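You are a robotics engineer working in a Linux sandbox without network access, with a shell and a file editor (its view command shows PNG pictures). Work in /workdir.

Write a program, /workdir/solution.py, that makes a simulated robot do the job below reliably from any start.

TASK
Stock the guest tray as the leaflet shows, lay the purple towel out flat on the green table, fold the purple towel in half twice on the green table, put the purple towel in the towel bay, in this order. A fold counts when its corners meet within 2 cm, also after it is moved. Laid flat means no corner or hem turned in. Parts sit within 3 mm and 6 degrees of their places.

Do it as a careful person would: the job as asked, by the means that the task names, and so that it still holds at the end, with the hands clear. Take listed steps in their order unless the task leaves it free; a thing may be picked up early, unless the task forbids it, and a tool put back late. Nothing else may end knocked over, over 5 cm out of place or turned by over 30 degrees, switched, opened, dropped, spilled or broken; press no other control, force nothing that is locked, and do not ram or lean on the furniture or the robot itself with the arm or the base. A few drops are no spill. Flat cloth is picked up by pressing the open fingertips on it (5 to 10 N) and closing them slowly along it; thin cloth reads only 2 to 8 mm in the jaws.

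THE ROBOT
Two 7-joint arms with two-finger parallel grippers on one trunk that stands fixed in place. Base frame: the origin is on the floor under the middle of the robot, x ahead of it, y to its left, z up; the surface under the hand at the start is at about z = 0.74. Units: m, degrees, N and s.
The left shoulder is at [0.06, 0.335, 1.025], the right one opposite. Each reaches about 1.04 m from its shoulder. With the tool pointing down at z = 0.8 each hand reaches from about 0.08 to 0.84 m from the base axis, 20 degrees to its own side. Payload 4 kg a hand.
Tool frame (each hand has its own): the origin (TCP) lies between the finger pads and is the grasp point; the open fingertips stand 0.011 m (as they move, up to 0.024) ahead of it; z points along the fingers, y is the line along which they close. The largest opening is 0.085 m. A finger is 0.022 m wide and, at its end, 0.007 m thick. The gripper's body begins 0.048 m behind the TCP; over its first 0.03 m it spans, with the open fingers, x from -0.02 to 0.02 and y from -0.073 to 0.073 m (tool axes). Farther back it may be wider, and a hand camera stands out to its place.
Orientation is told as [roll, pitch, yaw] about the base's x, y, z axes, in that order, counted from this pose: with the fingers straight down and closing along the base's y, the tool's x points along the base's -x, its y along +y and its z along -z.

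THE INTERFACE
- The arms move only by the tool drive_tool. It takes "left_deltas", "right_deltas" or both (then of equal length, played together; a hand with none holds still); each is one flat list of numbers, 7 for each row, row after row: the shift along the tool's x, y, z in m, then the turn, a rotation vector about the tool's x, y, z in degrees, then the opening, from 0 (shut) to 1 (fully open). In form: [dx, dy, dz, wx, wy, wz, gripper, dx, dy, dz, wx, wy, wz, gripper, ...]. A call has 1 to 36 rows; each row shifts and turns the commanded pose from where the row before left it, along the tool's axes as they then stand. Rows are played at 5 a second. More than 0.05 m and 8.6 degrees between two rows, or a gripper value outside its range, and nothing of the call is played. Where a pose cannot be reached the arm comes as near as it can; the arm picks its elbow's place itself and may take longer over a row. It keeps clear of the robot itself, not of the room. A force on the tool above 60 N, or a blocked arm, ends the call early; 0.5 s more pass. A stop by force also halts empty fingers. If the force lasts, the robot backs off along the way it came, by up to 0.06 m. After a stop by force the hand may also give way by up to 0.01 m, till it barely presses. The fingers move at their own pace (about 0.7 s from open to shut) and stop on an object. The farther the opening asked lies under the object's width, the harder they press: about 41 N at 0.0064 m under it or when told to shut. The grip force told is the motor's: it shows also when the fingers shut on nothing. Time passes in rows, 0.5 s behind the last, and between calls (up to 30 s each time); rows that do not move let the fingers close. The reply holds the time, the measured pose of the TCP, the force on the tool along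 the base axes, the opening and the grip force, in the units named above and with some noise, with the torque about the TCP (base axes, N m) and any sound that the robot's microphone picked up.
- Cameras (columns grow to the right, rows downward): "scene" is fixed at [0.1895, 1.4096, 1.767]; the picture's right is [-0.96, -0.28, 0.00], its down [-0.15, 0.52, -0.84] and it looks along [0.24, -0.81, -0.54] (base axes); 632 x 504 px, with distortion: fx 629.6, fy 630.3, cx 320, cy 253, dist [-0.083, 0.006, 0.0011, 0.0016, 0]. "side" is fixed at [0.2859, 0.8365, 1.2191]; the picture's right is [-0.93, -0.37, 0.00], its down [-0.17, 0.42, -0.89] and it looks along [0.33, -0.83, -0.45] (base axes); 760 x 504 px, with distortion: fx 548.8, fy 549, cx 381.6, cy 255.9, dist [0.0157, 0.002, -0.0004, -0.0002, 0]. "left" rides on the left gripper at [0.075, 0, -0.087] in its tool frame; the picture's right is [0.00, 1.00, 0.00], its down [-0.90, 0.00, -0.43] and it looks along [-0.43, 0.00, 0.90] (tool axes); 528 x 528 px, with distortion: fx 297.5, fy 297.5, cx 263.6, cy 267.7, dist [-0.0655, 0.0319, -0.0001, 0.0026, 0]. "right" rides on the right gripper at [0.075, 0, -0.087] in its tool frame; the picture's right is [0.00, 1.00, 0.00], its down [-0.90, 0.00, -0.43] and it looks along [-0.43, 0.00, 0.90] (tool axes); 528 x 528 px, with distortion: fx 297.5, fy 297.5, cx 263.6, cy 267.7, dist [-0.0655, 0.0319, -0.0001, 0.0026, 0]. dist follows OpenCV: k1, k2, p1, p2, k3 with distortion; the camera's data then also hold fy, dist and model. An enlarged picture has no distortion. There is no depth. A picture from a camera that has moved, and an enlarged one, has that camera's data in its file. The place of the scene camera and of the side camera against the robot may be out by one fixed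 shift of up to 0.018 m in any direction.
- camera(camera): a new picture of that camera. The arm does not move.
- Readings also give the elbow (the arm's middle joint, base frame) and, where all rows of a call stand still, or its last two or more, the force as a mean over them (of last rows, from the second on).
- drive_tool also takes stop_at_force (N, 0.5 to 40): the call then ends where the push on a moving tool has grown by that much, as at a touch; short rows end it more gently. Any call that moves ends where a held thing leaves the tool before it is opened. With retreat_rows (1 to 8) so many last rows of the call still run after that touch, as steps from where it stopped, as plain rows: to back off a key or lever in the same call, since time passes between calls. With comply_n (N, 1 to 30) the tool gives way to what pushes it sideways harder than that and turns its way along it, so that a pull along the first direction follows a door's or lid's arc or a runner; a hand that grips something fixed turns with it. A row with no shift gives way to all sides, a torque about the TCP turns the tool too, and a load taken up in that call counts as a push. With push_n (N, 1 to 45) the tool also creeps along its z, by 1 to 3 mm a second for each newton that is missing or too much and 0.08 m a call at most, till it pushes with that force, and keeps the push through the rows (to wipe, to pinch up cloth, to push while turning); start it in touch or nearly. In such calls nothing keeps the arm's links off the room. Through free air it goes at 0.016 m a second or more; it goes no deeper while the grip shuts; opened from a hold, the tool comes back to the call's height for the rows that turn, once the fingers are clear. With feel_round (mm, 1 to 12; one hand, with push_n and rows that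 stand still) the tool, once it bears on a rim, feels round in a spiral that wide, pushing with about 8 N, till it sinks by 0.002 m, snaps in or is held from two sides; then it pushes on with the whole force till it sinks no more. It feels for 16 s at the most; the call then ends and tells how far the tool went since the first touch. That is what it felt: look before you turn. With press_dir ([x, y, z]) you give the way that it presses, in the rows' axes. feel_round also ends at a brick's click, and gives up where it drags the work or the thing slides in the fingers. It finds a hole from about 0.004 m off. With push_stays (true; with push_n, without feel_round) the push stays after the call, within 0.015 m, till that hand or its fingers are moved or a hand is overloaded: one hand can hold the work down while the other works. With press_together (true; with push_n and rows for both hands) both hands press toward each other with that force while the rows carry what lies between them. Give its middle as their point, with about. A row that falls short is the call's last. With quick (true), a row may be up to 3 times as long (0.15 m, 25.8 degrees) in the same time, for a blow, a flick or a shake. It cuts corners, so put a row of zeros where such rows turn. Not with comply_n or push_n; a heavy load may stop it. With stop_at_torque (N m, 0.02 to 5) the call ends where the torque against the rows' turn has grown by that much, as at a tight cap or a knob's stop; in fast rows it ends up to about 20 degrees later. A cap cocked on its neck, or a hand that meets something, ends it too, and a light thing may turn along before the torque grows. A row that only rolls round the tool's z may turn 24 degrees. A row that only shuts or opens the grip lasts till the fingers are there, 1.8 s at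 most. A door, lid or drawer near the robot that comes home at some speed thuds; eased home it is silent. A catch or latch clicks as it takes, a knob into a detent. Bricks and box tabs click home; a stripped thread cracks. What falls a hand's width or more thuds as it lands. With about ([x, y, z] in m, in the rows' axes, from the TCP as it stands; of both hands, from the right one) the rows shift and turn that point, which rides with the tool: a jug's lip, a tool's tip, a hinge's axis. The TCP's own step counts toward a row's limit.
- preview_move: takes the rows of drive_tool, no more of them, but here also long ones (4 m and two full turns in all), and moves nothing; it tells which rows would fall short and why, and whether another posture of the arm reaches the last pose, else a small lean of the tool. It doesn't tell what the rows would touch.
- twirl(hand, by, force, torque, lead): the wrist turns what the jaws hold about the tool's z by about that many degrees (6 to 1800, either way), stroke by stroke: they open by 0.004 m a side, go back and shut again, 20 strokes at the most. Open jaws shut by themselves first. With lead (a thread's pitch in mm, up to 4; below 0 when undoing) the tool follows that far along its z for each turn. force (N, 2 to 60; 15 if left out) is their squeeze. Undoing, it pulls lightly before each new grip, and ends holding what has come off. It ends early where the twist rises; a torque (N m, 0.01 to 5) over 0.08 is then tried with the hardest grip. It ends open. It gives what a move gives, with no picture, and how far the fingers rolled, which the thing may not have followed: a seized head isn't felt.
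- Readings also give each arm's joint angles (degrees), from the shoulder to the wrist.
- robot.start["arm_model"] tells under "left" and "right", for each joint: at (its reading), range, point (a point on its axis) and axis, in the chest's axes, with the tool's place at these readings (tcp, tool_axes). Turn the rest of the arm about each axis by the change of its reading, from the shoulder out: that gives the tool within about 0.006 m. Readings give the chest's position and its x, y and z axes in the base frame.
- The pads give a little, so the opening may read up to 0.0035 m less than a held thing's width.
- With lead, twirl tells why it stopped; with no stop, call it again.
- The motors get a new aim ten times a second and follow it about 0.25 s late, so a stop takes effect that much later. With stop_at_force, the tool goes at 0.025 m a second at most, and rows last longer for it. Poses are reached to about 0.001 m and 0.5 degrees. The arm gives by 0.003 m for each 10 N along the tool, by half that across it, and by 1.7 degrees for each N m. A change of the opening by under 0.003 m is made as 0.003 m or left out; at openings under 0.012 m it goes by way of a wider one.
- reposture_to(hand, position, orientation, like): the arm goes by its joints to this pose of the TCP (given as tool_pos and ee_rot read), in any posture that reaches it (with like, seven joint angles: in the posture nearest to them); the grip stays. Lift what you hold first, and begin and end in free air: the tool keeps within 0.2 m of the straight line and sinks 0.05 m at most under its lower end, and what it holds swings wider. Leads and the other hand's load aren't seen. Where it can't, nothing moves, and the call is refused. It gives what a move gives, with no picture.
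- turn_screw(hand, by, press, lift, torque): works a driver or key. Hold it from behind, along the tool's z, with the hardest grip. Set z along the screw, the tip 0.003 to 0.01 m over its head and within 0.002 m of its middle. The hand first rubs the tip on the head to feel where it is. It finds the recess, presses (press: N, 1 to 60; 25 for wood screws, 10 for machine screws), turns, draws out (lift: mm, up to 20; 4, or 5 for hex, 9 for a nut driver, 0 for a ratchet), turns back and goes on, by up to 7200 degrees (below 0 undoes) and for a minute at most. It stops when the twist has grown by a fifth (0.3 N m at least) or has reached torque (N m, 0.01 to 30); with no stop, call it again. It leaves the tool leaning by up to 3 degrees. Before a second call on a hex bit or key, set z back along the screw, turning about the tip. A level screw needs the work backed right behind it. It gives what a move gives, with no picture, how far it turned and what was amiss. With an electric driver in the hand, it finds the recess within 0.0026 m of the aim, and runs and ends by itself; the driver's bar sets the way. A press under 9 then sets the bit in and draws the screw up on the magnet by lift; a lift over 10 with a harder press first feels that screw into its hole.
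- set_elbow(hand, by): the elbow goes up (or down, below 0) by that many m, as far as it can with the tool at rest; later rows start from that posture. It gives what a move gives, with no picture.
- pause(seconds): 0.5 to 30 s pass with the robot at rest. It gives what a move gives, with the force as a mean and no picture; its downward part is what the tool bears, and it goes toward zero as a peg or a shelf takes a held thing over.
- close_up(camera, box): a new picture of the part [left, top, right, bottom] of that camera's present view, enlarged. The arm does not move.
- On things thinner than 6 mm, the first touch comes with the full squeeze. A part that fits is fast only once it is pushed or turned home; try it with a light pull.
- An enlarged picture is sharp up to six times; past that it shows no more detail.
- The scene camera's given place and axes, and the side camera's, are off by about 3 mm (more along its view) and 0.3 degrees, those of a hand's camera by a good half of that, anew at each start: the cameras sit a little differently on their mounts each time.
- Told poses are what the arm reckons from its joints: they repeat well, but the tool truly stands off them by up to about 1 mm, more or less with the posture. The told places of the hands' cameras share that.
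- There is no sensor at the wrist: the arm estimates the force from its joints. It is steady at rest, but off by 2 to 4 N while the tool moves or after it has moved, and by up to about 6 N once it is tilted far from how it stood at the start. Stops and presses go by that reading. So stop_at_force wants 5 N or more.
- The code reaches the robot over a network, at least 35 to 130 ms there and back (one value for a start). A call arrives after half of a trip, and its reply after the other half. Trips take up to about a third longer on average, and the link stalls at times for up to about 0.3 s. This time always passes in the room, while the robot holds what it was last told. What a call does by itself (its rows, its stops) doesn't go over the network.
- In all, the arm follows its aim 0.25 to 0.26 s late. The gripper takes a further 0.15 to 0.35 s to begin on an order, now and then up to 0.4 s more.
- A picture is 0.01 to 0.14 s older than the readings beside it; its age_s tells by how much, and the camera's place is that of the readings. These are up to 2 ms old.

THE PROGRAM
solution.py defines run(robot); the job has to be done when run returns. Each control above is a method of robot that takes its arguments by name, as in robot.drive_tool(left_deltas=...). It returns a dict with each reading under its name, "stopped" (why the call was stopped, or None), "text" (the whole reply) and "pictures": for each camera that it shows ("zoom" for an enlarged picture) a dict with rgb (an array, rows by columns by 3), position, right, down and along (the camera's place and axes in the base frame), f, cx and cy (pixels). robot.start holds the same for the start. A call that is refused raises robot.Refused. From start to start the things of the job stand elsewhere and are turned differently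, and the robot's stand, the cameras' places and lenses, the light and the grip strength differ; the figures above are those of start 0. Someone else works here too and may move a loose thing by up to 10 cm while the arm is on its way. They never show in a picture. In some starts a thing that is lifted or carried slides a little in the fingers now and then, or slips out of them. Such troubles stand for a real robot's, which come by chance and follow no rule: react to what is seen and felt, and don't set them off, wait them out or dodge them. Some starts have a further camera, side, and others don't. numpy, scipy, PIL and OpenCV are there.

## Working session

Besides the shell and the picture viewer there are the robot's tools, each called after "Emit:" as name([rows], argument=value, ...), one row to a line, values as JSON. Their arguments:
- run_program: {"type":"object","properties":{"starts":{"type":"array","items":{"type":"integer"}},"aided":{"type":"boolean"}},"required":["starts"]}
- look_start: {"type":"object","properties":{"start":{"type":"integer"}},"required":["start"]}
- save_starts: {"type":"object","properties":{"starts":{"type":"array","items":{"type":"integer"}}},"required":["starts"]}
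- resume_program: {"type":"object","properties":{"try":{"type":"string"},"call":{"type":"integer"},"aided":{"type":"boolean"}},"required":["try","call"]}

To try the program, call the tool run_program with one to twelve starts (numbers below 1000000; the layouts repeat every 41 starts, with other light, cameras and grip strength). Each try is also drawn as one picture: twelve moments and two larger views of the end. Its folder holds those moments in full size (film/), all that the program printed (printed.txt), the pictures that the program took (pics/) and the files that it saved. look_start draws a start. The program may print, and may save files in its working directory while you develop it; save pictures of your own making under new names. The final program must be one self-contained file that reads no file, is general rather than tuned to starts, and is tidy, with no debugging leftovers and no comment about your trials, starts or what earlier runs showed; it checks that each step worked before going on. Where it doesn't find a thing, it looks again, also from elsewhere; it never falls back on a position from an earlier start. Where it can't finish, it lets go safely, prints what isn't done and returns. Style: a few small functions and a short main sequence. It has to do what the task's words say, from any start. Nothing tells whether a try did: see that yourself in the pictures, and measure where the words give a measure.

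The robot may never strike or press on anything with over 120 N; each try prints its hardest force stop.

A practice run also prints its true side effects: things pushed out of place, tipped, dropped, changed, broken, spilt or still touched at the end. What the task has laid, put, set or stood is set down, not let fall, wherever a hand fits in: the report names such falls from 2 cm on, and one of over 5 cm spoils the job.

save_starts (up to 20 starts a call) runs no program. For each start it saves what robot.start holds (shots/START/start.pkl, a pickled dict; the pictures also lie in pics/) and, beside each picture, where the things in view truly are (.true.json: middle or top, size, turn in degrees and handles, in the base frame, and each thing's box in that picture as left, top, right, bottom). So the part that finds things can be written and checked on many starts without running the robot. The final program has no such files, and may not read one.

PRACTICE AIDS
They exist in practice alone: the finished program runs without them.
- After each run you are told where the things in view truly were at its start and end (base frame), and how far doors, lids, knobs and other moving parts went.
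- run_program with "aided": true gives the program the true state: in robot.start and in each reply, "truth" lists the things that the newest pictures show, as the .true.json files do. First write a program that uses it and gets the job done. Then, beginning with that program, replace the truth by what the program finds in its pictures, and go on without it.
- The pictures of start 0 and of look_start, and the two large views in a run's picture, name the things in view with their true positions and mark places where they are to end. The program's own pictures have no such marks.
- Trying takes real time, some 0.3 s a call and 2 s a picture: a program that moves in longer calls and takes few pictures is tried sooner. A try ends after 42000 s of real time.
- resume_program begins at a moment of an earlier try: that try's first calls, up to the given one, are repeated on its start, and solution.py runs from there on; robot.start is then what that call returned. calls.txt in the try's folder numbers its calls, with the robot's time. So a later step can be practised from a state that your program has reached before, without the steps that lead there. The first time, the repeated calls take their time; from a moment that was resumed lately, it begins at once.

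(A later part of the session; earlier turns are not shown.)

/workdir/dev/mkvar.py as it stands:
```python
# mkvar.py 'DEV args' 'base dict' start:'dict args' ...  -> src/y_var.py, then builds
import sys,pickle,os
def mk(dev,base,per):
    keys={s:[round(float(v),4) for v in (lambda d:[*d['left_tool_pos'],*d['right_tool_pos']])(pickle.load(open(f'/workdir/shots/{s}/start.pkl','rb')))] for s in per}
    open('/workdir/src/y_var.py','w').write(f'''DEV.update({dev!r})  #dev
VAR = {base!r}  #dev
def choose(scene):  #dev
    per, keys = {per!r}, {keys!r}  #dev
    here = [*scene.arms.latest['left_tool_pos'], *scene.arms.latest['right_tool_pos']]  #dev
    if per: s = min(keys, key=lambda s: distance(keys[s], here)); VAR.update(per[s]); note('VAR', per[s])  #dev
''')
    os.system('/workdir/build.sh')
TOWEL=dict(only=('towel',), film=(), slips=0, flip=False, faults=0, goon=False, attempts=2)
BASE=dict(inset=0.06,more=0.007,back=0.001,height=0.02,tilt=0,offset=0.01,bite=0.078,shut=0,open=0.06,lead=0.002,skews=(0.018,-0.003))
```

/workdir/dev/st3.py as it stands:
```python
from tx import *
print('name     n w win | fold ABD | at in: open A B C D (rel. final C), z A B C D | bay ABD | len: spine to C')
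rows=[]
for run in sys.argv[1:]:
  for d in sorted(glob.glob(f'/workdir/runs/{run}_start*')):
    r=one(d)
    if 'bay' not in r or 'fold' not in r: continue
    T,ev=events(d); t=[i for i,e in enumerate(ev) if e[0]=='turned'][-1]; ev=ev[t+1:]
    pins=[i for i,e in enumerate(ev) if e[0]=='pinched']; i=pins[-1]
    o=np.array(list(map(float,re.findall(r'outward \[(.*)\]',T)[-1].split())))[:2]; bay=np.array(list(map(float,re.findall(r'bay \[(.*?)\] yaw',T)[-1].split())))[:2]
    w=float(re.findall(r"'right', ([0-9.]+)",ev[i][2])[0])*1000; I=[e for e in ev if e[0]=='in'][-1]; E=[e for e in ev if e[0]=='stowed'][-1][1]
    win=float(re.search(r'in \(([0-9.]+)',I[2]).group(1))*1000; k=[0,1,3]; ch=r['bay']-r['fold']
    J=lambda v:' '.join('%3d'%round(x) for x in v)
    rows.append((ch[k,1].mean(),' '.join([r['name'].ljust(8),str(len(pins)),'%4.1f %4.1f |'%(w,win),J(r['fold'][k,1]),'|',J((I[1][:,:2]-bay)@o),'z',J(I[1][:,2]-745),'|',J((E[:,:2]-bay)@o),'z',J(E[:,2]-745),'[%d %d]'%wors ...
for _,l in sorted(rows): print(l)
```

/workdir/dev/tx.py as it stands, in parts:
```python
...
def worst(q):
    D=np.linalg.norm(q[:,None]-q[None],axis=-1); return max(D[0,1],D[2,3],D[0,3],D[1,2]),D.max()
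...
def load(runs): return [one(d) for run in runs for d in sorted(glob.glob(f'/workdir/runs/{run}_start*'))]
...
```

```bash
cd /workdir/dev && python3 st3.py 081 083 084; python3 st2.py 084; grep -h "stow options" ../runs/084_start{658,735,725,704}/log.txt | cut -c1-250
```

```text
name     n w win | fold ABD | at in: open A B C D (rel. final C), z A B C D | bay ABD | len: spine to C
083_592  2 12.2 10.4 |  15  -2  -7 |  52 -19  59  50 z  46  51  34  39 |  86  59  76  66 z   8  18   3  11 [30 30]
083_557  1 12.1 10.8 |  11   2  -5 |  32 -12  45  33 z  47  69  29  41 |  73  64  69  67 z  13  20   3   8 [9 9]
084_658  1 14.4 12.5 |  12  -1  -4 |  28 -15  42  33 z  50  56  25  44 |  81  59  72  70 z  11  20   3   9 [22 22]
084_735  1 13.0 11.5 |  11  -1  -3 |  27 -20  43  31 z  48  55  26  44 |  76  55  67  67 z  11  22   3  10 [21 21]
084_704  1 13.6 12.9 |  12   9  -1 |  15  14  31  17 z  49  56  30  43 |  71  68  65  71 z  14  20   3   8 [6 6]
081_668  1 13.3 12.1 |   1   8  -5 |  11  17  32  21 z  49  57  26  44 |  61  68  64  65 z  13  20   3   9 [8 8]
081_681  1 13.2 11.6 |  12   8  -6 |  36 -23  45  27 z  48  67  29  47 |  82  76  72  69 z  11  22   3   9 [13 13]
081_657  1 14.0 12.7 |  -2  -3   3 |  -7 -30  36  35 z  60  59  28  48 |  61  57  65  75 z  14  21   3   9 [15 19]
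084_708  1 12.7 11.2 |   9   0  -5 |  31 -25  43  30 z  53  62  30  48 |  72  58  63  64 z  13  21   3   9 [13 13]
081_685  1 13.3 12.5 |   9  13   3 |  19  17  49  28 z  51  58  37  48 |  82  81  74  86 z  13  20   3   7 [15 15]
081_671  1 13.6 12.3 |   2   3 -10 |  16  15  39  28 z  50  62  28  44 |  79  73  75  70 z  12  19   3   9 [9 9]
084_725  1 13.3 11.9 |   6   5   0 |  15 -31  37  23 z  51  63  32  43 |  76  74  71  76 z  14  21   3   8 [5 5]
081_661  1 12.9 11.5 |   2  -3  -1 |  13 -22  34  21 z  52  65  35  46 |  64  59  65  72 z  14  20   3   9 [9 13]
084_731  1 13.0 11.5 |   7   2  -7 |  17 -26  36  28 z  51  64  27  44 |  66  67  61  57 z  12  23   3  10 [13 15]
083_616  1 12.9 11.5 |   7   0  -6 |  23 -24  41  36 z  52  61  26  38 |  62  51  54  56 z  13  27   3   8 [11 11]
083_617  1 13.2 12.0 |  11   4   1 |  18 -32  38  35 z  55  58  32  43 |  69  65  61  69 z  14  21   3   7 [9 11]
081_662  1 12.9 11.5 |   7  -5  -4 |  21 -19  39  29 z  50  61  25  46 |  71  61  67  73 z  14  22   3   8 [10 12]
083_573  1 12.4 11.2 |  10  10  -4 |  18 -21  49  25 z  51  69  32  43 |  76  75  67  74 z  14  21   3   8 [11 11]
084_723  1 12.8 11.2 |  10   4  -6 |  31 -26  39  21 z  43  65  26  43 |  78  76  72  76 z  14  24   3   8 [9 9]
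084_720  1 12.8 11.3 |  10   4  -2 |  24 -19  42  34 z  51  62  27  44 |  68  60  58  65 z  12  25   3   7 [12 12]
083_584  1 13.2 12.0 |  -1   0 -10 |  15  12  37  28 z  53  61  36  47 |  77  71  74  75 z  13  21   3   9 [6 6]
081_674  1 12.5 11.2 |  -1  -5  -6 |  17 -26  35  24 z  52  62  28  44 |  61  57  62  67 z  14  24   3   9 [6 10]
084_710  1 13.2 11.5 |   4   1  -2 |  17 -34  39  27 z  53  55  35  47 |  75  70  68  77 z  13  19   3   7 [12 12]
084_700  1 12.6 11.1 |  -2  -6  -7 |  20 -23  37  27 z  54  64  29  46 |  68  63  67  71 z  14  22   3   9 [5 8]
083_580  1 12.8 11.5 |  12   5  -1 |  20 -29  35  23 z  47  62  23  42 |  79  71  63  70 z  10  23   3   8 [13 16]
081_690  1 12.9 12.2 |   2   2  -5 |  16   8  31  19 z  52  68  34  45 |  78  80  74  83 z  13  20   3   7 [13 13]
084_717  1 12.4 11.3 |   2  -6  -3 |  19 -31  34  23 z  55  55  27  46 |  68  60  62  71 z  13  20   3   8 [9 11]
081_678  1 12.8 11.6 |   4  -1  -5 |  24 -25  35  26 z  56  70  31  44 |  86  78  77  83 z  13  24   3   8 [9 9]
081_665  1 13.7 12.4 |   2   1  -7 |  18  15  37  26 z  52  63  27  43 |  87  75  75  81 z  12  20   3   9 [14 14]
name       fold A B D (open) | lat A B D | n bite w  win | pinched: moved in A B C D, z A B C D | lifted z-zB A C D | change A B D (open), lat
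084_658   12  -1  -4 |   3   1   7 | 1 14.4 12.5 |  33  41  29  22 z  18  58   6  18 | -35 -51 -38 |  -3 -12   2 lat  -1   2  -2 [22 22]
084_735   11  -1  -3 |   2   0   5 | 1 13.0 11.5 |  36  53  31  25 z  25  67   8  21 | -35 -54 -40 |  -2 -12   2 lat   0   3  -1 [21 21]
084_704   12   9  -1 |   2  -5   3 | 1 13.6 12.9 |  44  38  40  37 z  30  41  17  31 |  -9 -25 -13 |  -6  -7   7 lat   1   4  -1 [6 6]
084_708    9   0  -5 |   2   0   5 | 1 12.7 11.2 |  33  52  34  26 z  23  66   8  25 | -35 -56 -37 |   0  -5   6 lat   1   0  -2 [13 13]
084_725    6   5   0 |   2  -2   3 | 1 13.3 11.9 |  43  59  40  41 z  31  70  13  27 | -37 -58 -44 |  -1  -2   5 lat   1   1  -3 [5 5]
084_731    7   2  -7 |  -1  -6   2 | 1 13.0 11.5 |  37  43  27  22 z  31  65   5  22 | -35 -63 -45 |  -2   4   3 lat  -4  -6  -3 [13 15]
084_723   10   4  -6 |   2  -3   6 | 1 12.8 11.2 |  40  56  41  31 z  23  72  12  30 | -46 -59 -40 |  -3   0  11 lat   0  -4  -4 [9 9]
084_720   10   4  -2 |   2  -3   1 | 1 12.8 11.3 |  34  51  24  20 z  29  67   8  22 | -34 -55 -41 |   0  -1   9 lat   2  -2  -1 [12 12]
084_700   -2  -6  -7 |   1  -5   3 | 1 12.6 11.1 |  36  49  41  34 z  32  60   9  25 | -31 -53 -39 |   3   2  10 lat   1   4  -2 [5 8]
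084_710    4   1  -2 |  -3  -2   2 | 1 13.2 11.5 |  41  57  36  36 z  32  62  13  26 | -31 -49 -38 |   3   1  11 lat  -2   8  -5 [12 12]
084_717    2  -6  -3 |   1  -3   3 | 1 12.4 11.3 |  42  56  39  39 z  32  66  12  27 | -32 -52 -38 |   3   4  12 lat   1   0  -3 [9 11]
[370 719 1209] stow options [-0.9888, -0.9912, -0.9903, -0.9921, -0.9848, -0.9896, -0.9944, -0.9866] [[0, 9], [0, 9], [0, 9], [0, -24], [0, -24]]
[323 616 1089] stow options [-0.9891, -0.9959, -0.9925, -0.9948, -0.985, -0.992, -0.9949, -0.9869] [[0, 9], [0, 9], [0, 9], [0, -24], [0, -24]]
[294 577 989] stow options [-0.9901, -0.9963, -0.993, -0.9948, -0.9849, -0.9919, -0.9948, -0.9865] [[0, 9], [0, 9], [0, 9], [0, -24], [0, -24]]
[315 651 1082] stow options [-0.9991, -0.9973, -0.9955, -0.9937, 0.015, 0.0063, 0.008, 0.0136] [[0, 9], [0, 9], [0, 9], [0, -24], [0, -24]]
```

```bash
cd /workdir/dev; python3 - <<'E'
from tx import *
import collections
R=[]
for run in ['%03d'%i for i in range(72,85)]:
    try: rs=[r for r in load([run]) if 'bay' in r and 'fold' in r]
    except Exception as e: print(run,e); continue
    if not rs: continue
    a=np.array([[r['strip'][0,1],r['strip'][1,1],r['fold'][0,1],r['fold'][1,1],r['fold'][3,1],r['bay'][0,1],r['bay'][1,1],r['bay'][3,1],worst(r['bay'])[1]] for r in rs])
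    print(run,len(rs),'strip AB,DC | fold A B D | bay A B D | worst',np.round(a.mean(0),1),np.round(a.std(0),1),(a[:,-1]>20).sum(), set(r['var'] for r in rs))
E
```

```text
072 [Errno 2] No such file or directory: '/workdir/runs/072_start1025/log.txt'
073 [Errno 2] No such file or directory: '/workdir/runs/073_start1130/log.txt'
074 [Errno 2] No such file or directory: '/workdir/runs/074_start1130/log.txt'
075 [Errno 2] No such file or directory: '/workdir/runs/075_start1130/log.txt'
076 12 strip AB,DC | fold A B D | bay A B D | worst [15.8 -2.   3.1  2.3 -1.4  2.  -0.1  7.2 14.3] [4.7 1.6 5.7 5.6 1.8 5.1 6.3 3.2 5.7] 3 {''}
077 12 strip AB,DC | fold A B D | bay A B D | worst [14.1 -1.   6.   4.4 -0.6  6.9  3.2  9.4 13.8] [2.6 3.6 6.3 4.9 3.7 6.2 8.1 4.2 6.8] 2 {''}
080 12 strip AB,DC | fold A B D | bay A B D | worst [13.3 -4.9 -0.7 -3.2 -4.8 -2.5 -7.7  2.5 13. ] [2.8 2.1 4.4 3.  2.3 6.2 6.3 3.7 4.8] 2 {''}
081 11 strip AB,DC | fold A B D | bay A B D | worst [12.5 -4.3  3.4  1.7 -3.9  3.7 -0.5  4.9 12.7] [2.  3.9 4.1 5.8 3.9 5.4 5.1 5.  3.1] 0 {''}
083 7 strip AB,DC | fold A B D | bay A B D | worst [ 9.4 -4.9  9.3  2.7 -4.5  8.2 -1.3  1.8 13.7] [5.4 3.  4.7 3.6 3.4 4.1 8.2 6.  7.3] 1 {''}
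084 11 strip AB,DC | fold A B D | bay A B D | worst [11.2 -3.8  7.4  1.  -3.6  6.6 -1.6  3.4 12.5] [2.7 2.  4.3 4.3 2.3 2.7 6.2 4.1 5.3] 2 {''}
```

```bash
cd /workdir && ls runs/084_start735 | tail -30; ls runs/084_start735/pics | tail -5; ls runs/084_start735/film; python3 - <<'E'
import cv2,glob,numpy as np
ims=[]
for s in (658,735,725,708):
    f=sorted(glob.glob(f'/workdir/runs/084_start{s}/pics/*right.png'))[-1]; im=cv2.imread(f); ims.append(im)
cv2.imwrite('/workdir/view/ex.png',np.vstack([np.hstack(ims[:2]),np.hstack(ims[2:])]))
E
```

```text
v191_soap_close.pkl
v196_soap_seat.pkl
v198_soap_seat.pkl
v206_soap_check0.pkl
v206_soap_check1.pkl
v209_shampoo_close.pkl
v214_shampoo_relay.pkl
v220_shampoo_close.pkl
v222_shampoo_close.pkl
v224_shampoo_close.pkl
v226_shampoo_close.pkl
v231_shampoo_seat.pkl
v233_shampoo_seat.pkl
v241_shampoo_check0.pkl
v241_shampoo_check1.pkl
v244_bodywash_close.pkl
v249_bodywash_relay.pkl
v255_bodywash_close.pkl
v257_bodywash_close.pkl
v259_bodywash_close.pkl
v265_bodywash_seat.pkl
v267_bodywash_seat.pkl
v275_bodywash_check0.pkl
v275_bodywash_check1.pkl
w278.pkl
w286.pkl
w295.pkl
w307.pkl
w323.pkl
w334.pkl
365_right.png
369_right.json
369_right.png
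377_right.json
377_right.png
00_0s.png
01_43s.png
02_68s.png
03_100s.png
04_134s.png
05_169s.png
06_214s.png
07_272s.png
08_341s.png
09_425s.png
10_525s.png
11_652s.png
```

View /workdir/view/ex.png

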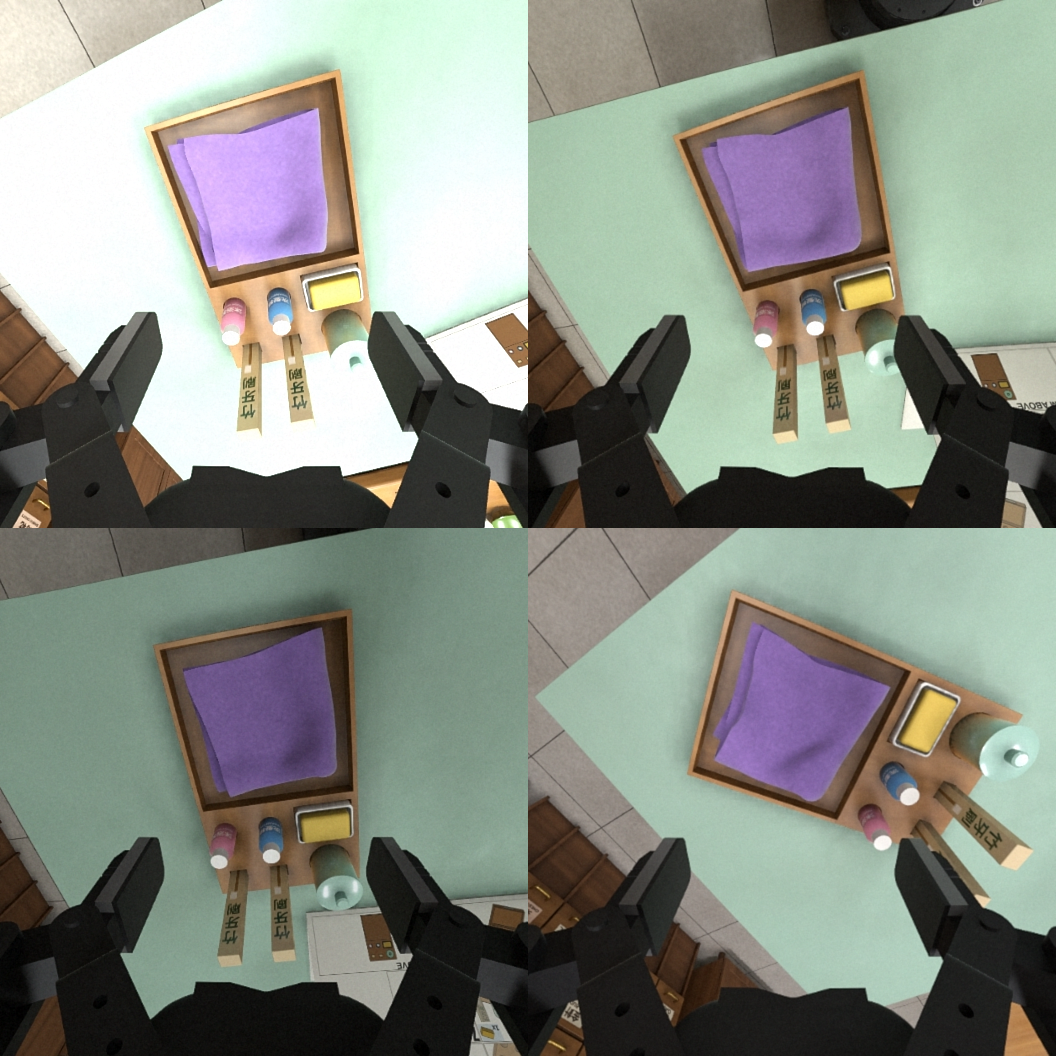

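```bash
cd /workdir && cat dev/sk.py | cut -c1-220; ls -d runs/07[3-5]* runs/07[89]*; for d in runs/07[3-5]*; do echo $d; tail -12 $d/printed.txt | cut -c1-200; done | head -80
```

```text
# resume experiment: light strokes on the stowed towel
from mkvar import *
def build(body):
    mk(dict(TOWEL),{},{})
    open('/workdir/solution.py','a').write('''
def state(robot,tag,hand):
    r=robot.camera(camera='right'); T={t['name']:t for t in r['truth']}; t=T['purple towel']
    q=np.array(t['own_corners'])*1000
    if 'o' not in DEV:
        b=T['towel bay']; bay=np.array(b.get('centre') or b.get('top')); d=q.mean(0)/1000-bay; a=heading(d)+45; yaw=b['yaw']
        a=yaw+90*round((a-yaw)/90); DEV['o']=turn(Z,a)@X; DEV['bay']=np.array([*bay[:2],0.745])
    DEV['q']=q; o=DEV['o']; n=np.cross(o,Z); rr=(q-q[2])@np.array([n,o]).T; D=np.linalg.norm(rr[:,None]-rr[None],axis=-1)
    print(tag,'ABD',' '.join('%3d,%3d'%tuple(np.round(rr[i])) for i in (0,1,3)),'C',np.int32((q[2]-DEV['bay']*1000)@np.array([n,o]).T),'z',np.int32(q[:,2]-745),'top',int(t['top_z']*1000-745),'[%d]'%D.max())
    cv2.imwrite('k_%s.jpg'%tag.replace(' ','_'),r['pictures']['right']['rgb'][...,2::-1])
def stroke(robot,hand,way,width=0,lean=0,stride=0.008,**opt):
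    o=DEV['o']; n=np.cross(o,Z); yaw=yaw_and_lean(DEV['home'])[0]
    at=lambda a,b,h: backed(tool_pose(DEV['bay']+(n*a+o*b+Z*h)/1000,yaw,np.cross(Z,o)*lean),tip_ahead(width))
    hand.go(at(*way[0][:2],60),width).play(); hand.go(at(*way[0]),stride=0.008).play(); f=hand.reading('force')
    for w in way[1:]: hand.go(at(*w),stride=stride)
    hand.play(**opt); g=hand.reading('force'); hand.go(at(*way[-1][:2],60),stride=0.012).go(DEV['home'],JAWS).play()
    state(robot,str(way).replace(' ',''),hand); print('      force',f,g)
def snap(robot,tag):
    cv2.imwrite('m%02d_%s.jpg'%(DEV.setdefault('k',0),tag),robot.camera(camera='right')['pictures']['right']['rgb'][...,2::-1]); DEV['k']+=1
def tug(robot,hand,inset=22,bite=45,outer=18,inner=18,pull=(0,15),lift=6,diag=0,gap=5,film=False):
    o=DEV['o']; n=np.cross(o,Z); yaw=yaw_and_lean(DEV['home'])[0]; B=DEV['q'][1]/1000
    d=turn(Z,-diag)@o; yaw=yaw-diag
    edge=flat(B)+Z*0.745+(-n*inset/1000 if not diag else 0)+d*gap/1000
    pin=edge-d*bite/1000+Z*inner/1000
    def at(width,shift=0*Z):
        tilt=np.arctan2((inner-outer)/1000,max(width,0.02))
        mid=pin+(d*np.cos(tilt)-Z*np.sin(tilt))*width/2+shift
        return backed(tool_pose(mid,yaw,np.cross(Z,d)*np.degrees(tilt)),tip_ahead(width))
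    w0=bite/1000
    hand.go(at(w0,0.04*Z),w0).play(); hand.go(at(w0),stride=0.008).play(); f=hand.reading('force')
    if film: snap(robot,'down')
    widths=w0*np.clip(np.arange(13,-4,-1)/11,0,1)
    for leading,width in zip(widths[1:],widths): hand.step(at((leading+width)/2),width)
    hand.play(); w=hand.reading('width'); 
    if film: snap(robot,'shut')
    sh=(n*pull[0]+o*pull[1])/1000
    hand.go(at(0,lift/1000*Z),stride=0.004).go(at(0,sh+lift/1000*Z),stride=0.004).play()
    if film: snap(robot,'pulled')
    for width in np.array([1,2,3,4,4])/4*w0: hand.step(at(width,sh+(lift+3)/1000*Z),width)
    hand.shift(0.04*Z,stride=0.01).go(DEV['home'],JAWS).play()
    state(robot,'tug%d'%DEV.setdefault('t',0),hand); DEV['t']+=1; print('      force',f,'width',w)
def run(robot):
    arms=Arms.__new__(Arms); arms.robot=robot; arms.latest=robot.start if 'left_tool_pos' in robot.start else robot.pause(seconds=0.5)
    arms.left,arms.right=arms.hands=Hand(arms,'left',1),Hand(arms,'right',-1); hand=arms.right
    hand.go(within_reach(hand,tool_pose(hand.aim[:3,3]+0.08*Z,yaw_and_lean(hand.aim)[0])),JAWS).play(); DEV['home']=hand.aim
    state(robot,'start',hand)
    %s
''' .replace('    %s\n','    '+body+'\n'))
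if __name__=='__main__': build(sys.argv[1])
runs/073_start1130
runs/074_start1130
runs/075_start1130
runs/078_start609
runs/079_start553
runs/073_start1130
[(-10,-30,34),(50,60,34)] ABD  -3, 14  -2,-12   1, -1 C [88 69] z [11 23  3  9] top 46 [25]
      force [2.8, -3.5, 1.7] [2.0, -1.1, 1.8]
[(-10,-30,31),(50,60,31)] ABD  -3, 14  -2,-12   1, -1 C [88 69] z [11 23  3  9] top 46 [25]
      force [0.4, -1.7, 0.5] [3.4, 0.7, 0.2]
[(-10,-30,28),(50,60,28)] ABD  -3, 14  -2,-12   1, -1 C [88 69] z [11 23  3  9] top 46 [25]
      force [1.4, -0.3, 2.2] [1.7, -0.6, 0.0]
[(-10,-30,26),(50,60,26)] ABD  -3, 14  -2,-12   1, -1 C [88 69] z [11 23  3  9] top 46 [25]
      force [0.8, -0.6, 1.3] [1.9, -1.0, 0.9]
[(-10,-30,24),(50,60,24)] ABD  -3, 14  -2,-12   1, -1 C [88 69] z [12 23  3  9] top 46 [25]
      force [1.6, -2.5, 1.6] [1.1, -0.9, 0.9]
[(-10,-30,22),(50,60,22)] ABD  -3, 13   0,-13   1, -1 C [87 70] z [12 23  3  9] top 46 [25]
      force [0.7, -0.2, 0.7] [1.6, -0.4, 1.7]
runs/074_start1130
[(0,-75,36),(0,-10,28)] ABD  -3, 14  -1,-13   1, -1 C [88 69] z [11 23  3  9] top 43 [26]
      force [2.3, -2.6, 1.8] [2.5, -1.2, 0.1]
[(0,-75,30),(0,-10,26)] ABD  -4, 13   0,-14   1, -1 C [87 80] z [11 23  3  9] top 41 [26]
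      force [0.3, -1.7, 0.6] [1.9, -0.3, -0.6]
[(-30,-70,27),(30,30,22),(50,55,22)] ABD  -9, 34   5, 27  -4, 26 C [93 97] z [18 55 13 21] top 59 [35]
      force [0.3, -1.6, 2.5] [6.5, 2.2, 3.0]
[(0,-10,20),(45,55,20)] ABD  -6, 30  10, 31   0, 24 C [95 98] z [12 48 15 20] top 55 [32]
      force [1.7, -2.2, 2.0] [3.5, 0.5, 0.1]
[(0,-10,18),(45,55,18)] ABD  -6, 29  14, 40  -1, 25 C [100  96] z [ 3 36 16 14] top 62 [42]
      force [3.0, -2.4, 1.7] [2.7, -0.3, 1.6]
[(0,-10,16),(45,55,16)] ABD   7, 27  25, 38   0, 20 C [100  97] z [-2 29  8  6] top 66 [45]
      force [1.4, -3.1, 0.5] [2.9, -1.2, 1.0]
runs/075_start1130
start ABD  -3, 14  -2,-12   1, -1 C [88 69] z [11 23  3  9] top 46 [25]
tug0 ABD  -1, -4  -1,-11   1, -1 C [86 76] z [15 31  3  9] top 46 [10]
      force [2.8, -2.3, 3.4] width 0.0088
tug1 ABD   2,-11  -1,-10   1, -1 C [85 79] z [15 37  3  9] top 47 [10]
      force [1.3, 0.0, 3.0] width 0.0079
```

```bash
cd /workdir/dev && python3 tx.py 076 077 080 | cut -c1-170 | awk '{print}' | grep -E "\[ ?[0-9]+ (1[7-9]|2[0-9]|3[0-9])\] *$"; cat ../runs/075_start1130/calls.txt | tail -30 | cut -c1-150; ls ../runs/075_start1130
```

```text
076_553 d2 T0 l1  AB,DC -13, 18  -7, -2 | aim   1,  8 | ABD   1,  7   9, -4  -6, -1 zB 15 [13 15] | bay   1,  1  14, -6  -8,  8 zB 10 [14 25] 
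076_563 d2 T0 l1  AB,DC   3, 18  -8,  0 | aim  -9, 10 | ABD   0,  1  -7, 10  -6,  0 zB 21 [12 12] | bay  -7,  9 -11, 11 -15, 14 zB 18 [20 20] 
076_568 d2 T0 r1  AB,DC  17, 18  -2, -4 | aim -13,  3 | ABD  10,-12  -8, -8   1, -4 zB 25 [18 18] | bay  12, -9  -4,-11   0,  9 zB 24 [21 21] 
076_573 d1 T0 r1  AB,DC  -8, 21 -14, -2 | aim  -2,  8 | ABD  -1, -2  -4,  7 -13,  0 zB 21 [13 13] | bay   0, -2  -1,  6 -15,  9 zB 19 [18 18] 
077_594 d2 T0 l1  AB,DC   7, 14   2, -2 | aim  -4,  6 | ABD   7, -7  -1, -5   4, -1 zB 24 [ 8  9] | bay   8, -5  -2, -9   3, 10 zB 23 [16 19] 
077_597 d5 T0 l1  AB,DC   9, 18 -14,  9 | aim -14, 20 | ABD   4,  4 -11, 13 -10, 10 zB 24 [16 16] | bay   2, 13 -18, 26 -14, 22 zB 15 [31 31] 
077_609 d2 T0 r1  AB,DC   3, 10   3, -1 | aim  -5,  7 | ABD   6, 14  -4,  9   4,  0 zB 23 [14 15] | bay   6, 22   3, 11   5, 11 zB 20 [11 23] 
080_636 d1 T0 l1  AB,DC  -1, 18   0, -3 | aim  -2,  8 | ABD   4, -5   0, -3   4, -4 zB 21 [ 5  6] | bay   6, -9   6,-14   2,  5 zB 21 [15 20] 
080_650 d2 T0 l1  AB,DC  -1, 12  -3, -4 | aim  -3,  2 | ABD   6, -3   1, -9   0, -3 zB 24 [ 9  9] | bay  10,-13   7,-19   0,  2 zB 23 [20 22] 
393 800.4 s camera
394 803.0 s drive_tool
395 806.5 s drive_tool
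396 806.6 s camera
397 807.9 s drive_tool
398 811.7 s drive_tool
399 815.0 s drive_tool
400 821.8 s drive_tool
401 826.0 s drive_tool
402 829.0 s drive_tool
403 830.4 s drive_tool
404 830.6 s camera
405 832.0 s drive_tool
406 833.6 s drive_tool
407 833.8 s camera
408 837.6 s drive_tool
409 837.8 s camera
410 839.6 s drive_tool
411 839.7 s camera
412 843.5 s drive_tool
413 843.7 s camera
414 845.3 s drive_tool
415 847.0 s drive_tool
416 847.1 s camera
417 851.0 s drive_tool
418 851.1 s camera
419 852.8 s drive_tool
420 852.9 s camera
421 856.3 s drive_tool
422 856.4 s camera
calls.txt
film
film.png
k_start.jpg
k_tug0.jpg
k_tug1.jpg
m00_down.jpg
m01_shut.jpg
m02_pulled.jpg
m03_down.jpg
m04_shut.jpg
m05_pulled.jpg
pics
printed.txt
solution.py
```

```bash
cd /workdir && python3 - <<'E'
import cv2,glob,numpy as np
d='/workdir/runs/075_start1130/'
ims=[cv2.imread(d+f) for f in ('k_start.jpg','m00_down.jpg','m01_shut.jpg','m02_pulled.jpg','k_tug0.jpg','k_tug1.jpg')]
cv2.imwrite('/workdir/view/ex.png',np.vstack([np.hstack(ims[:3]),np.hstack(ims[3:])]))
E
```

```text
(no output)
```

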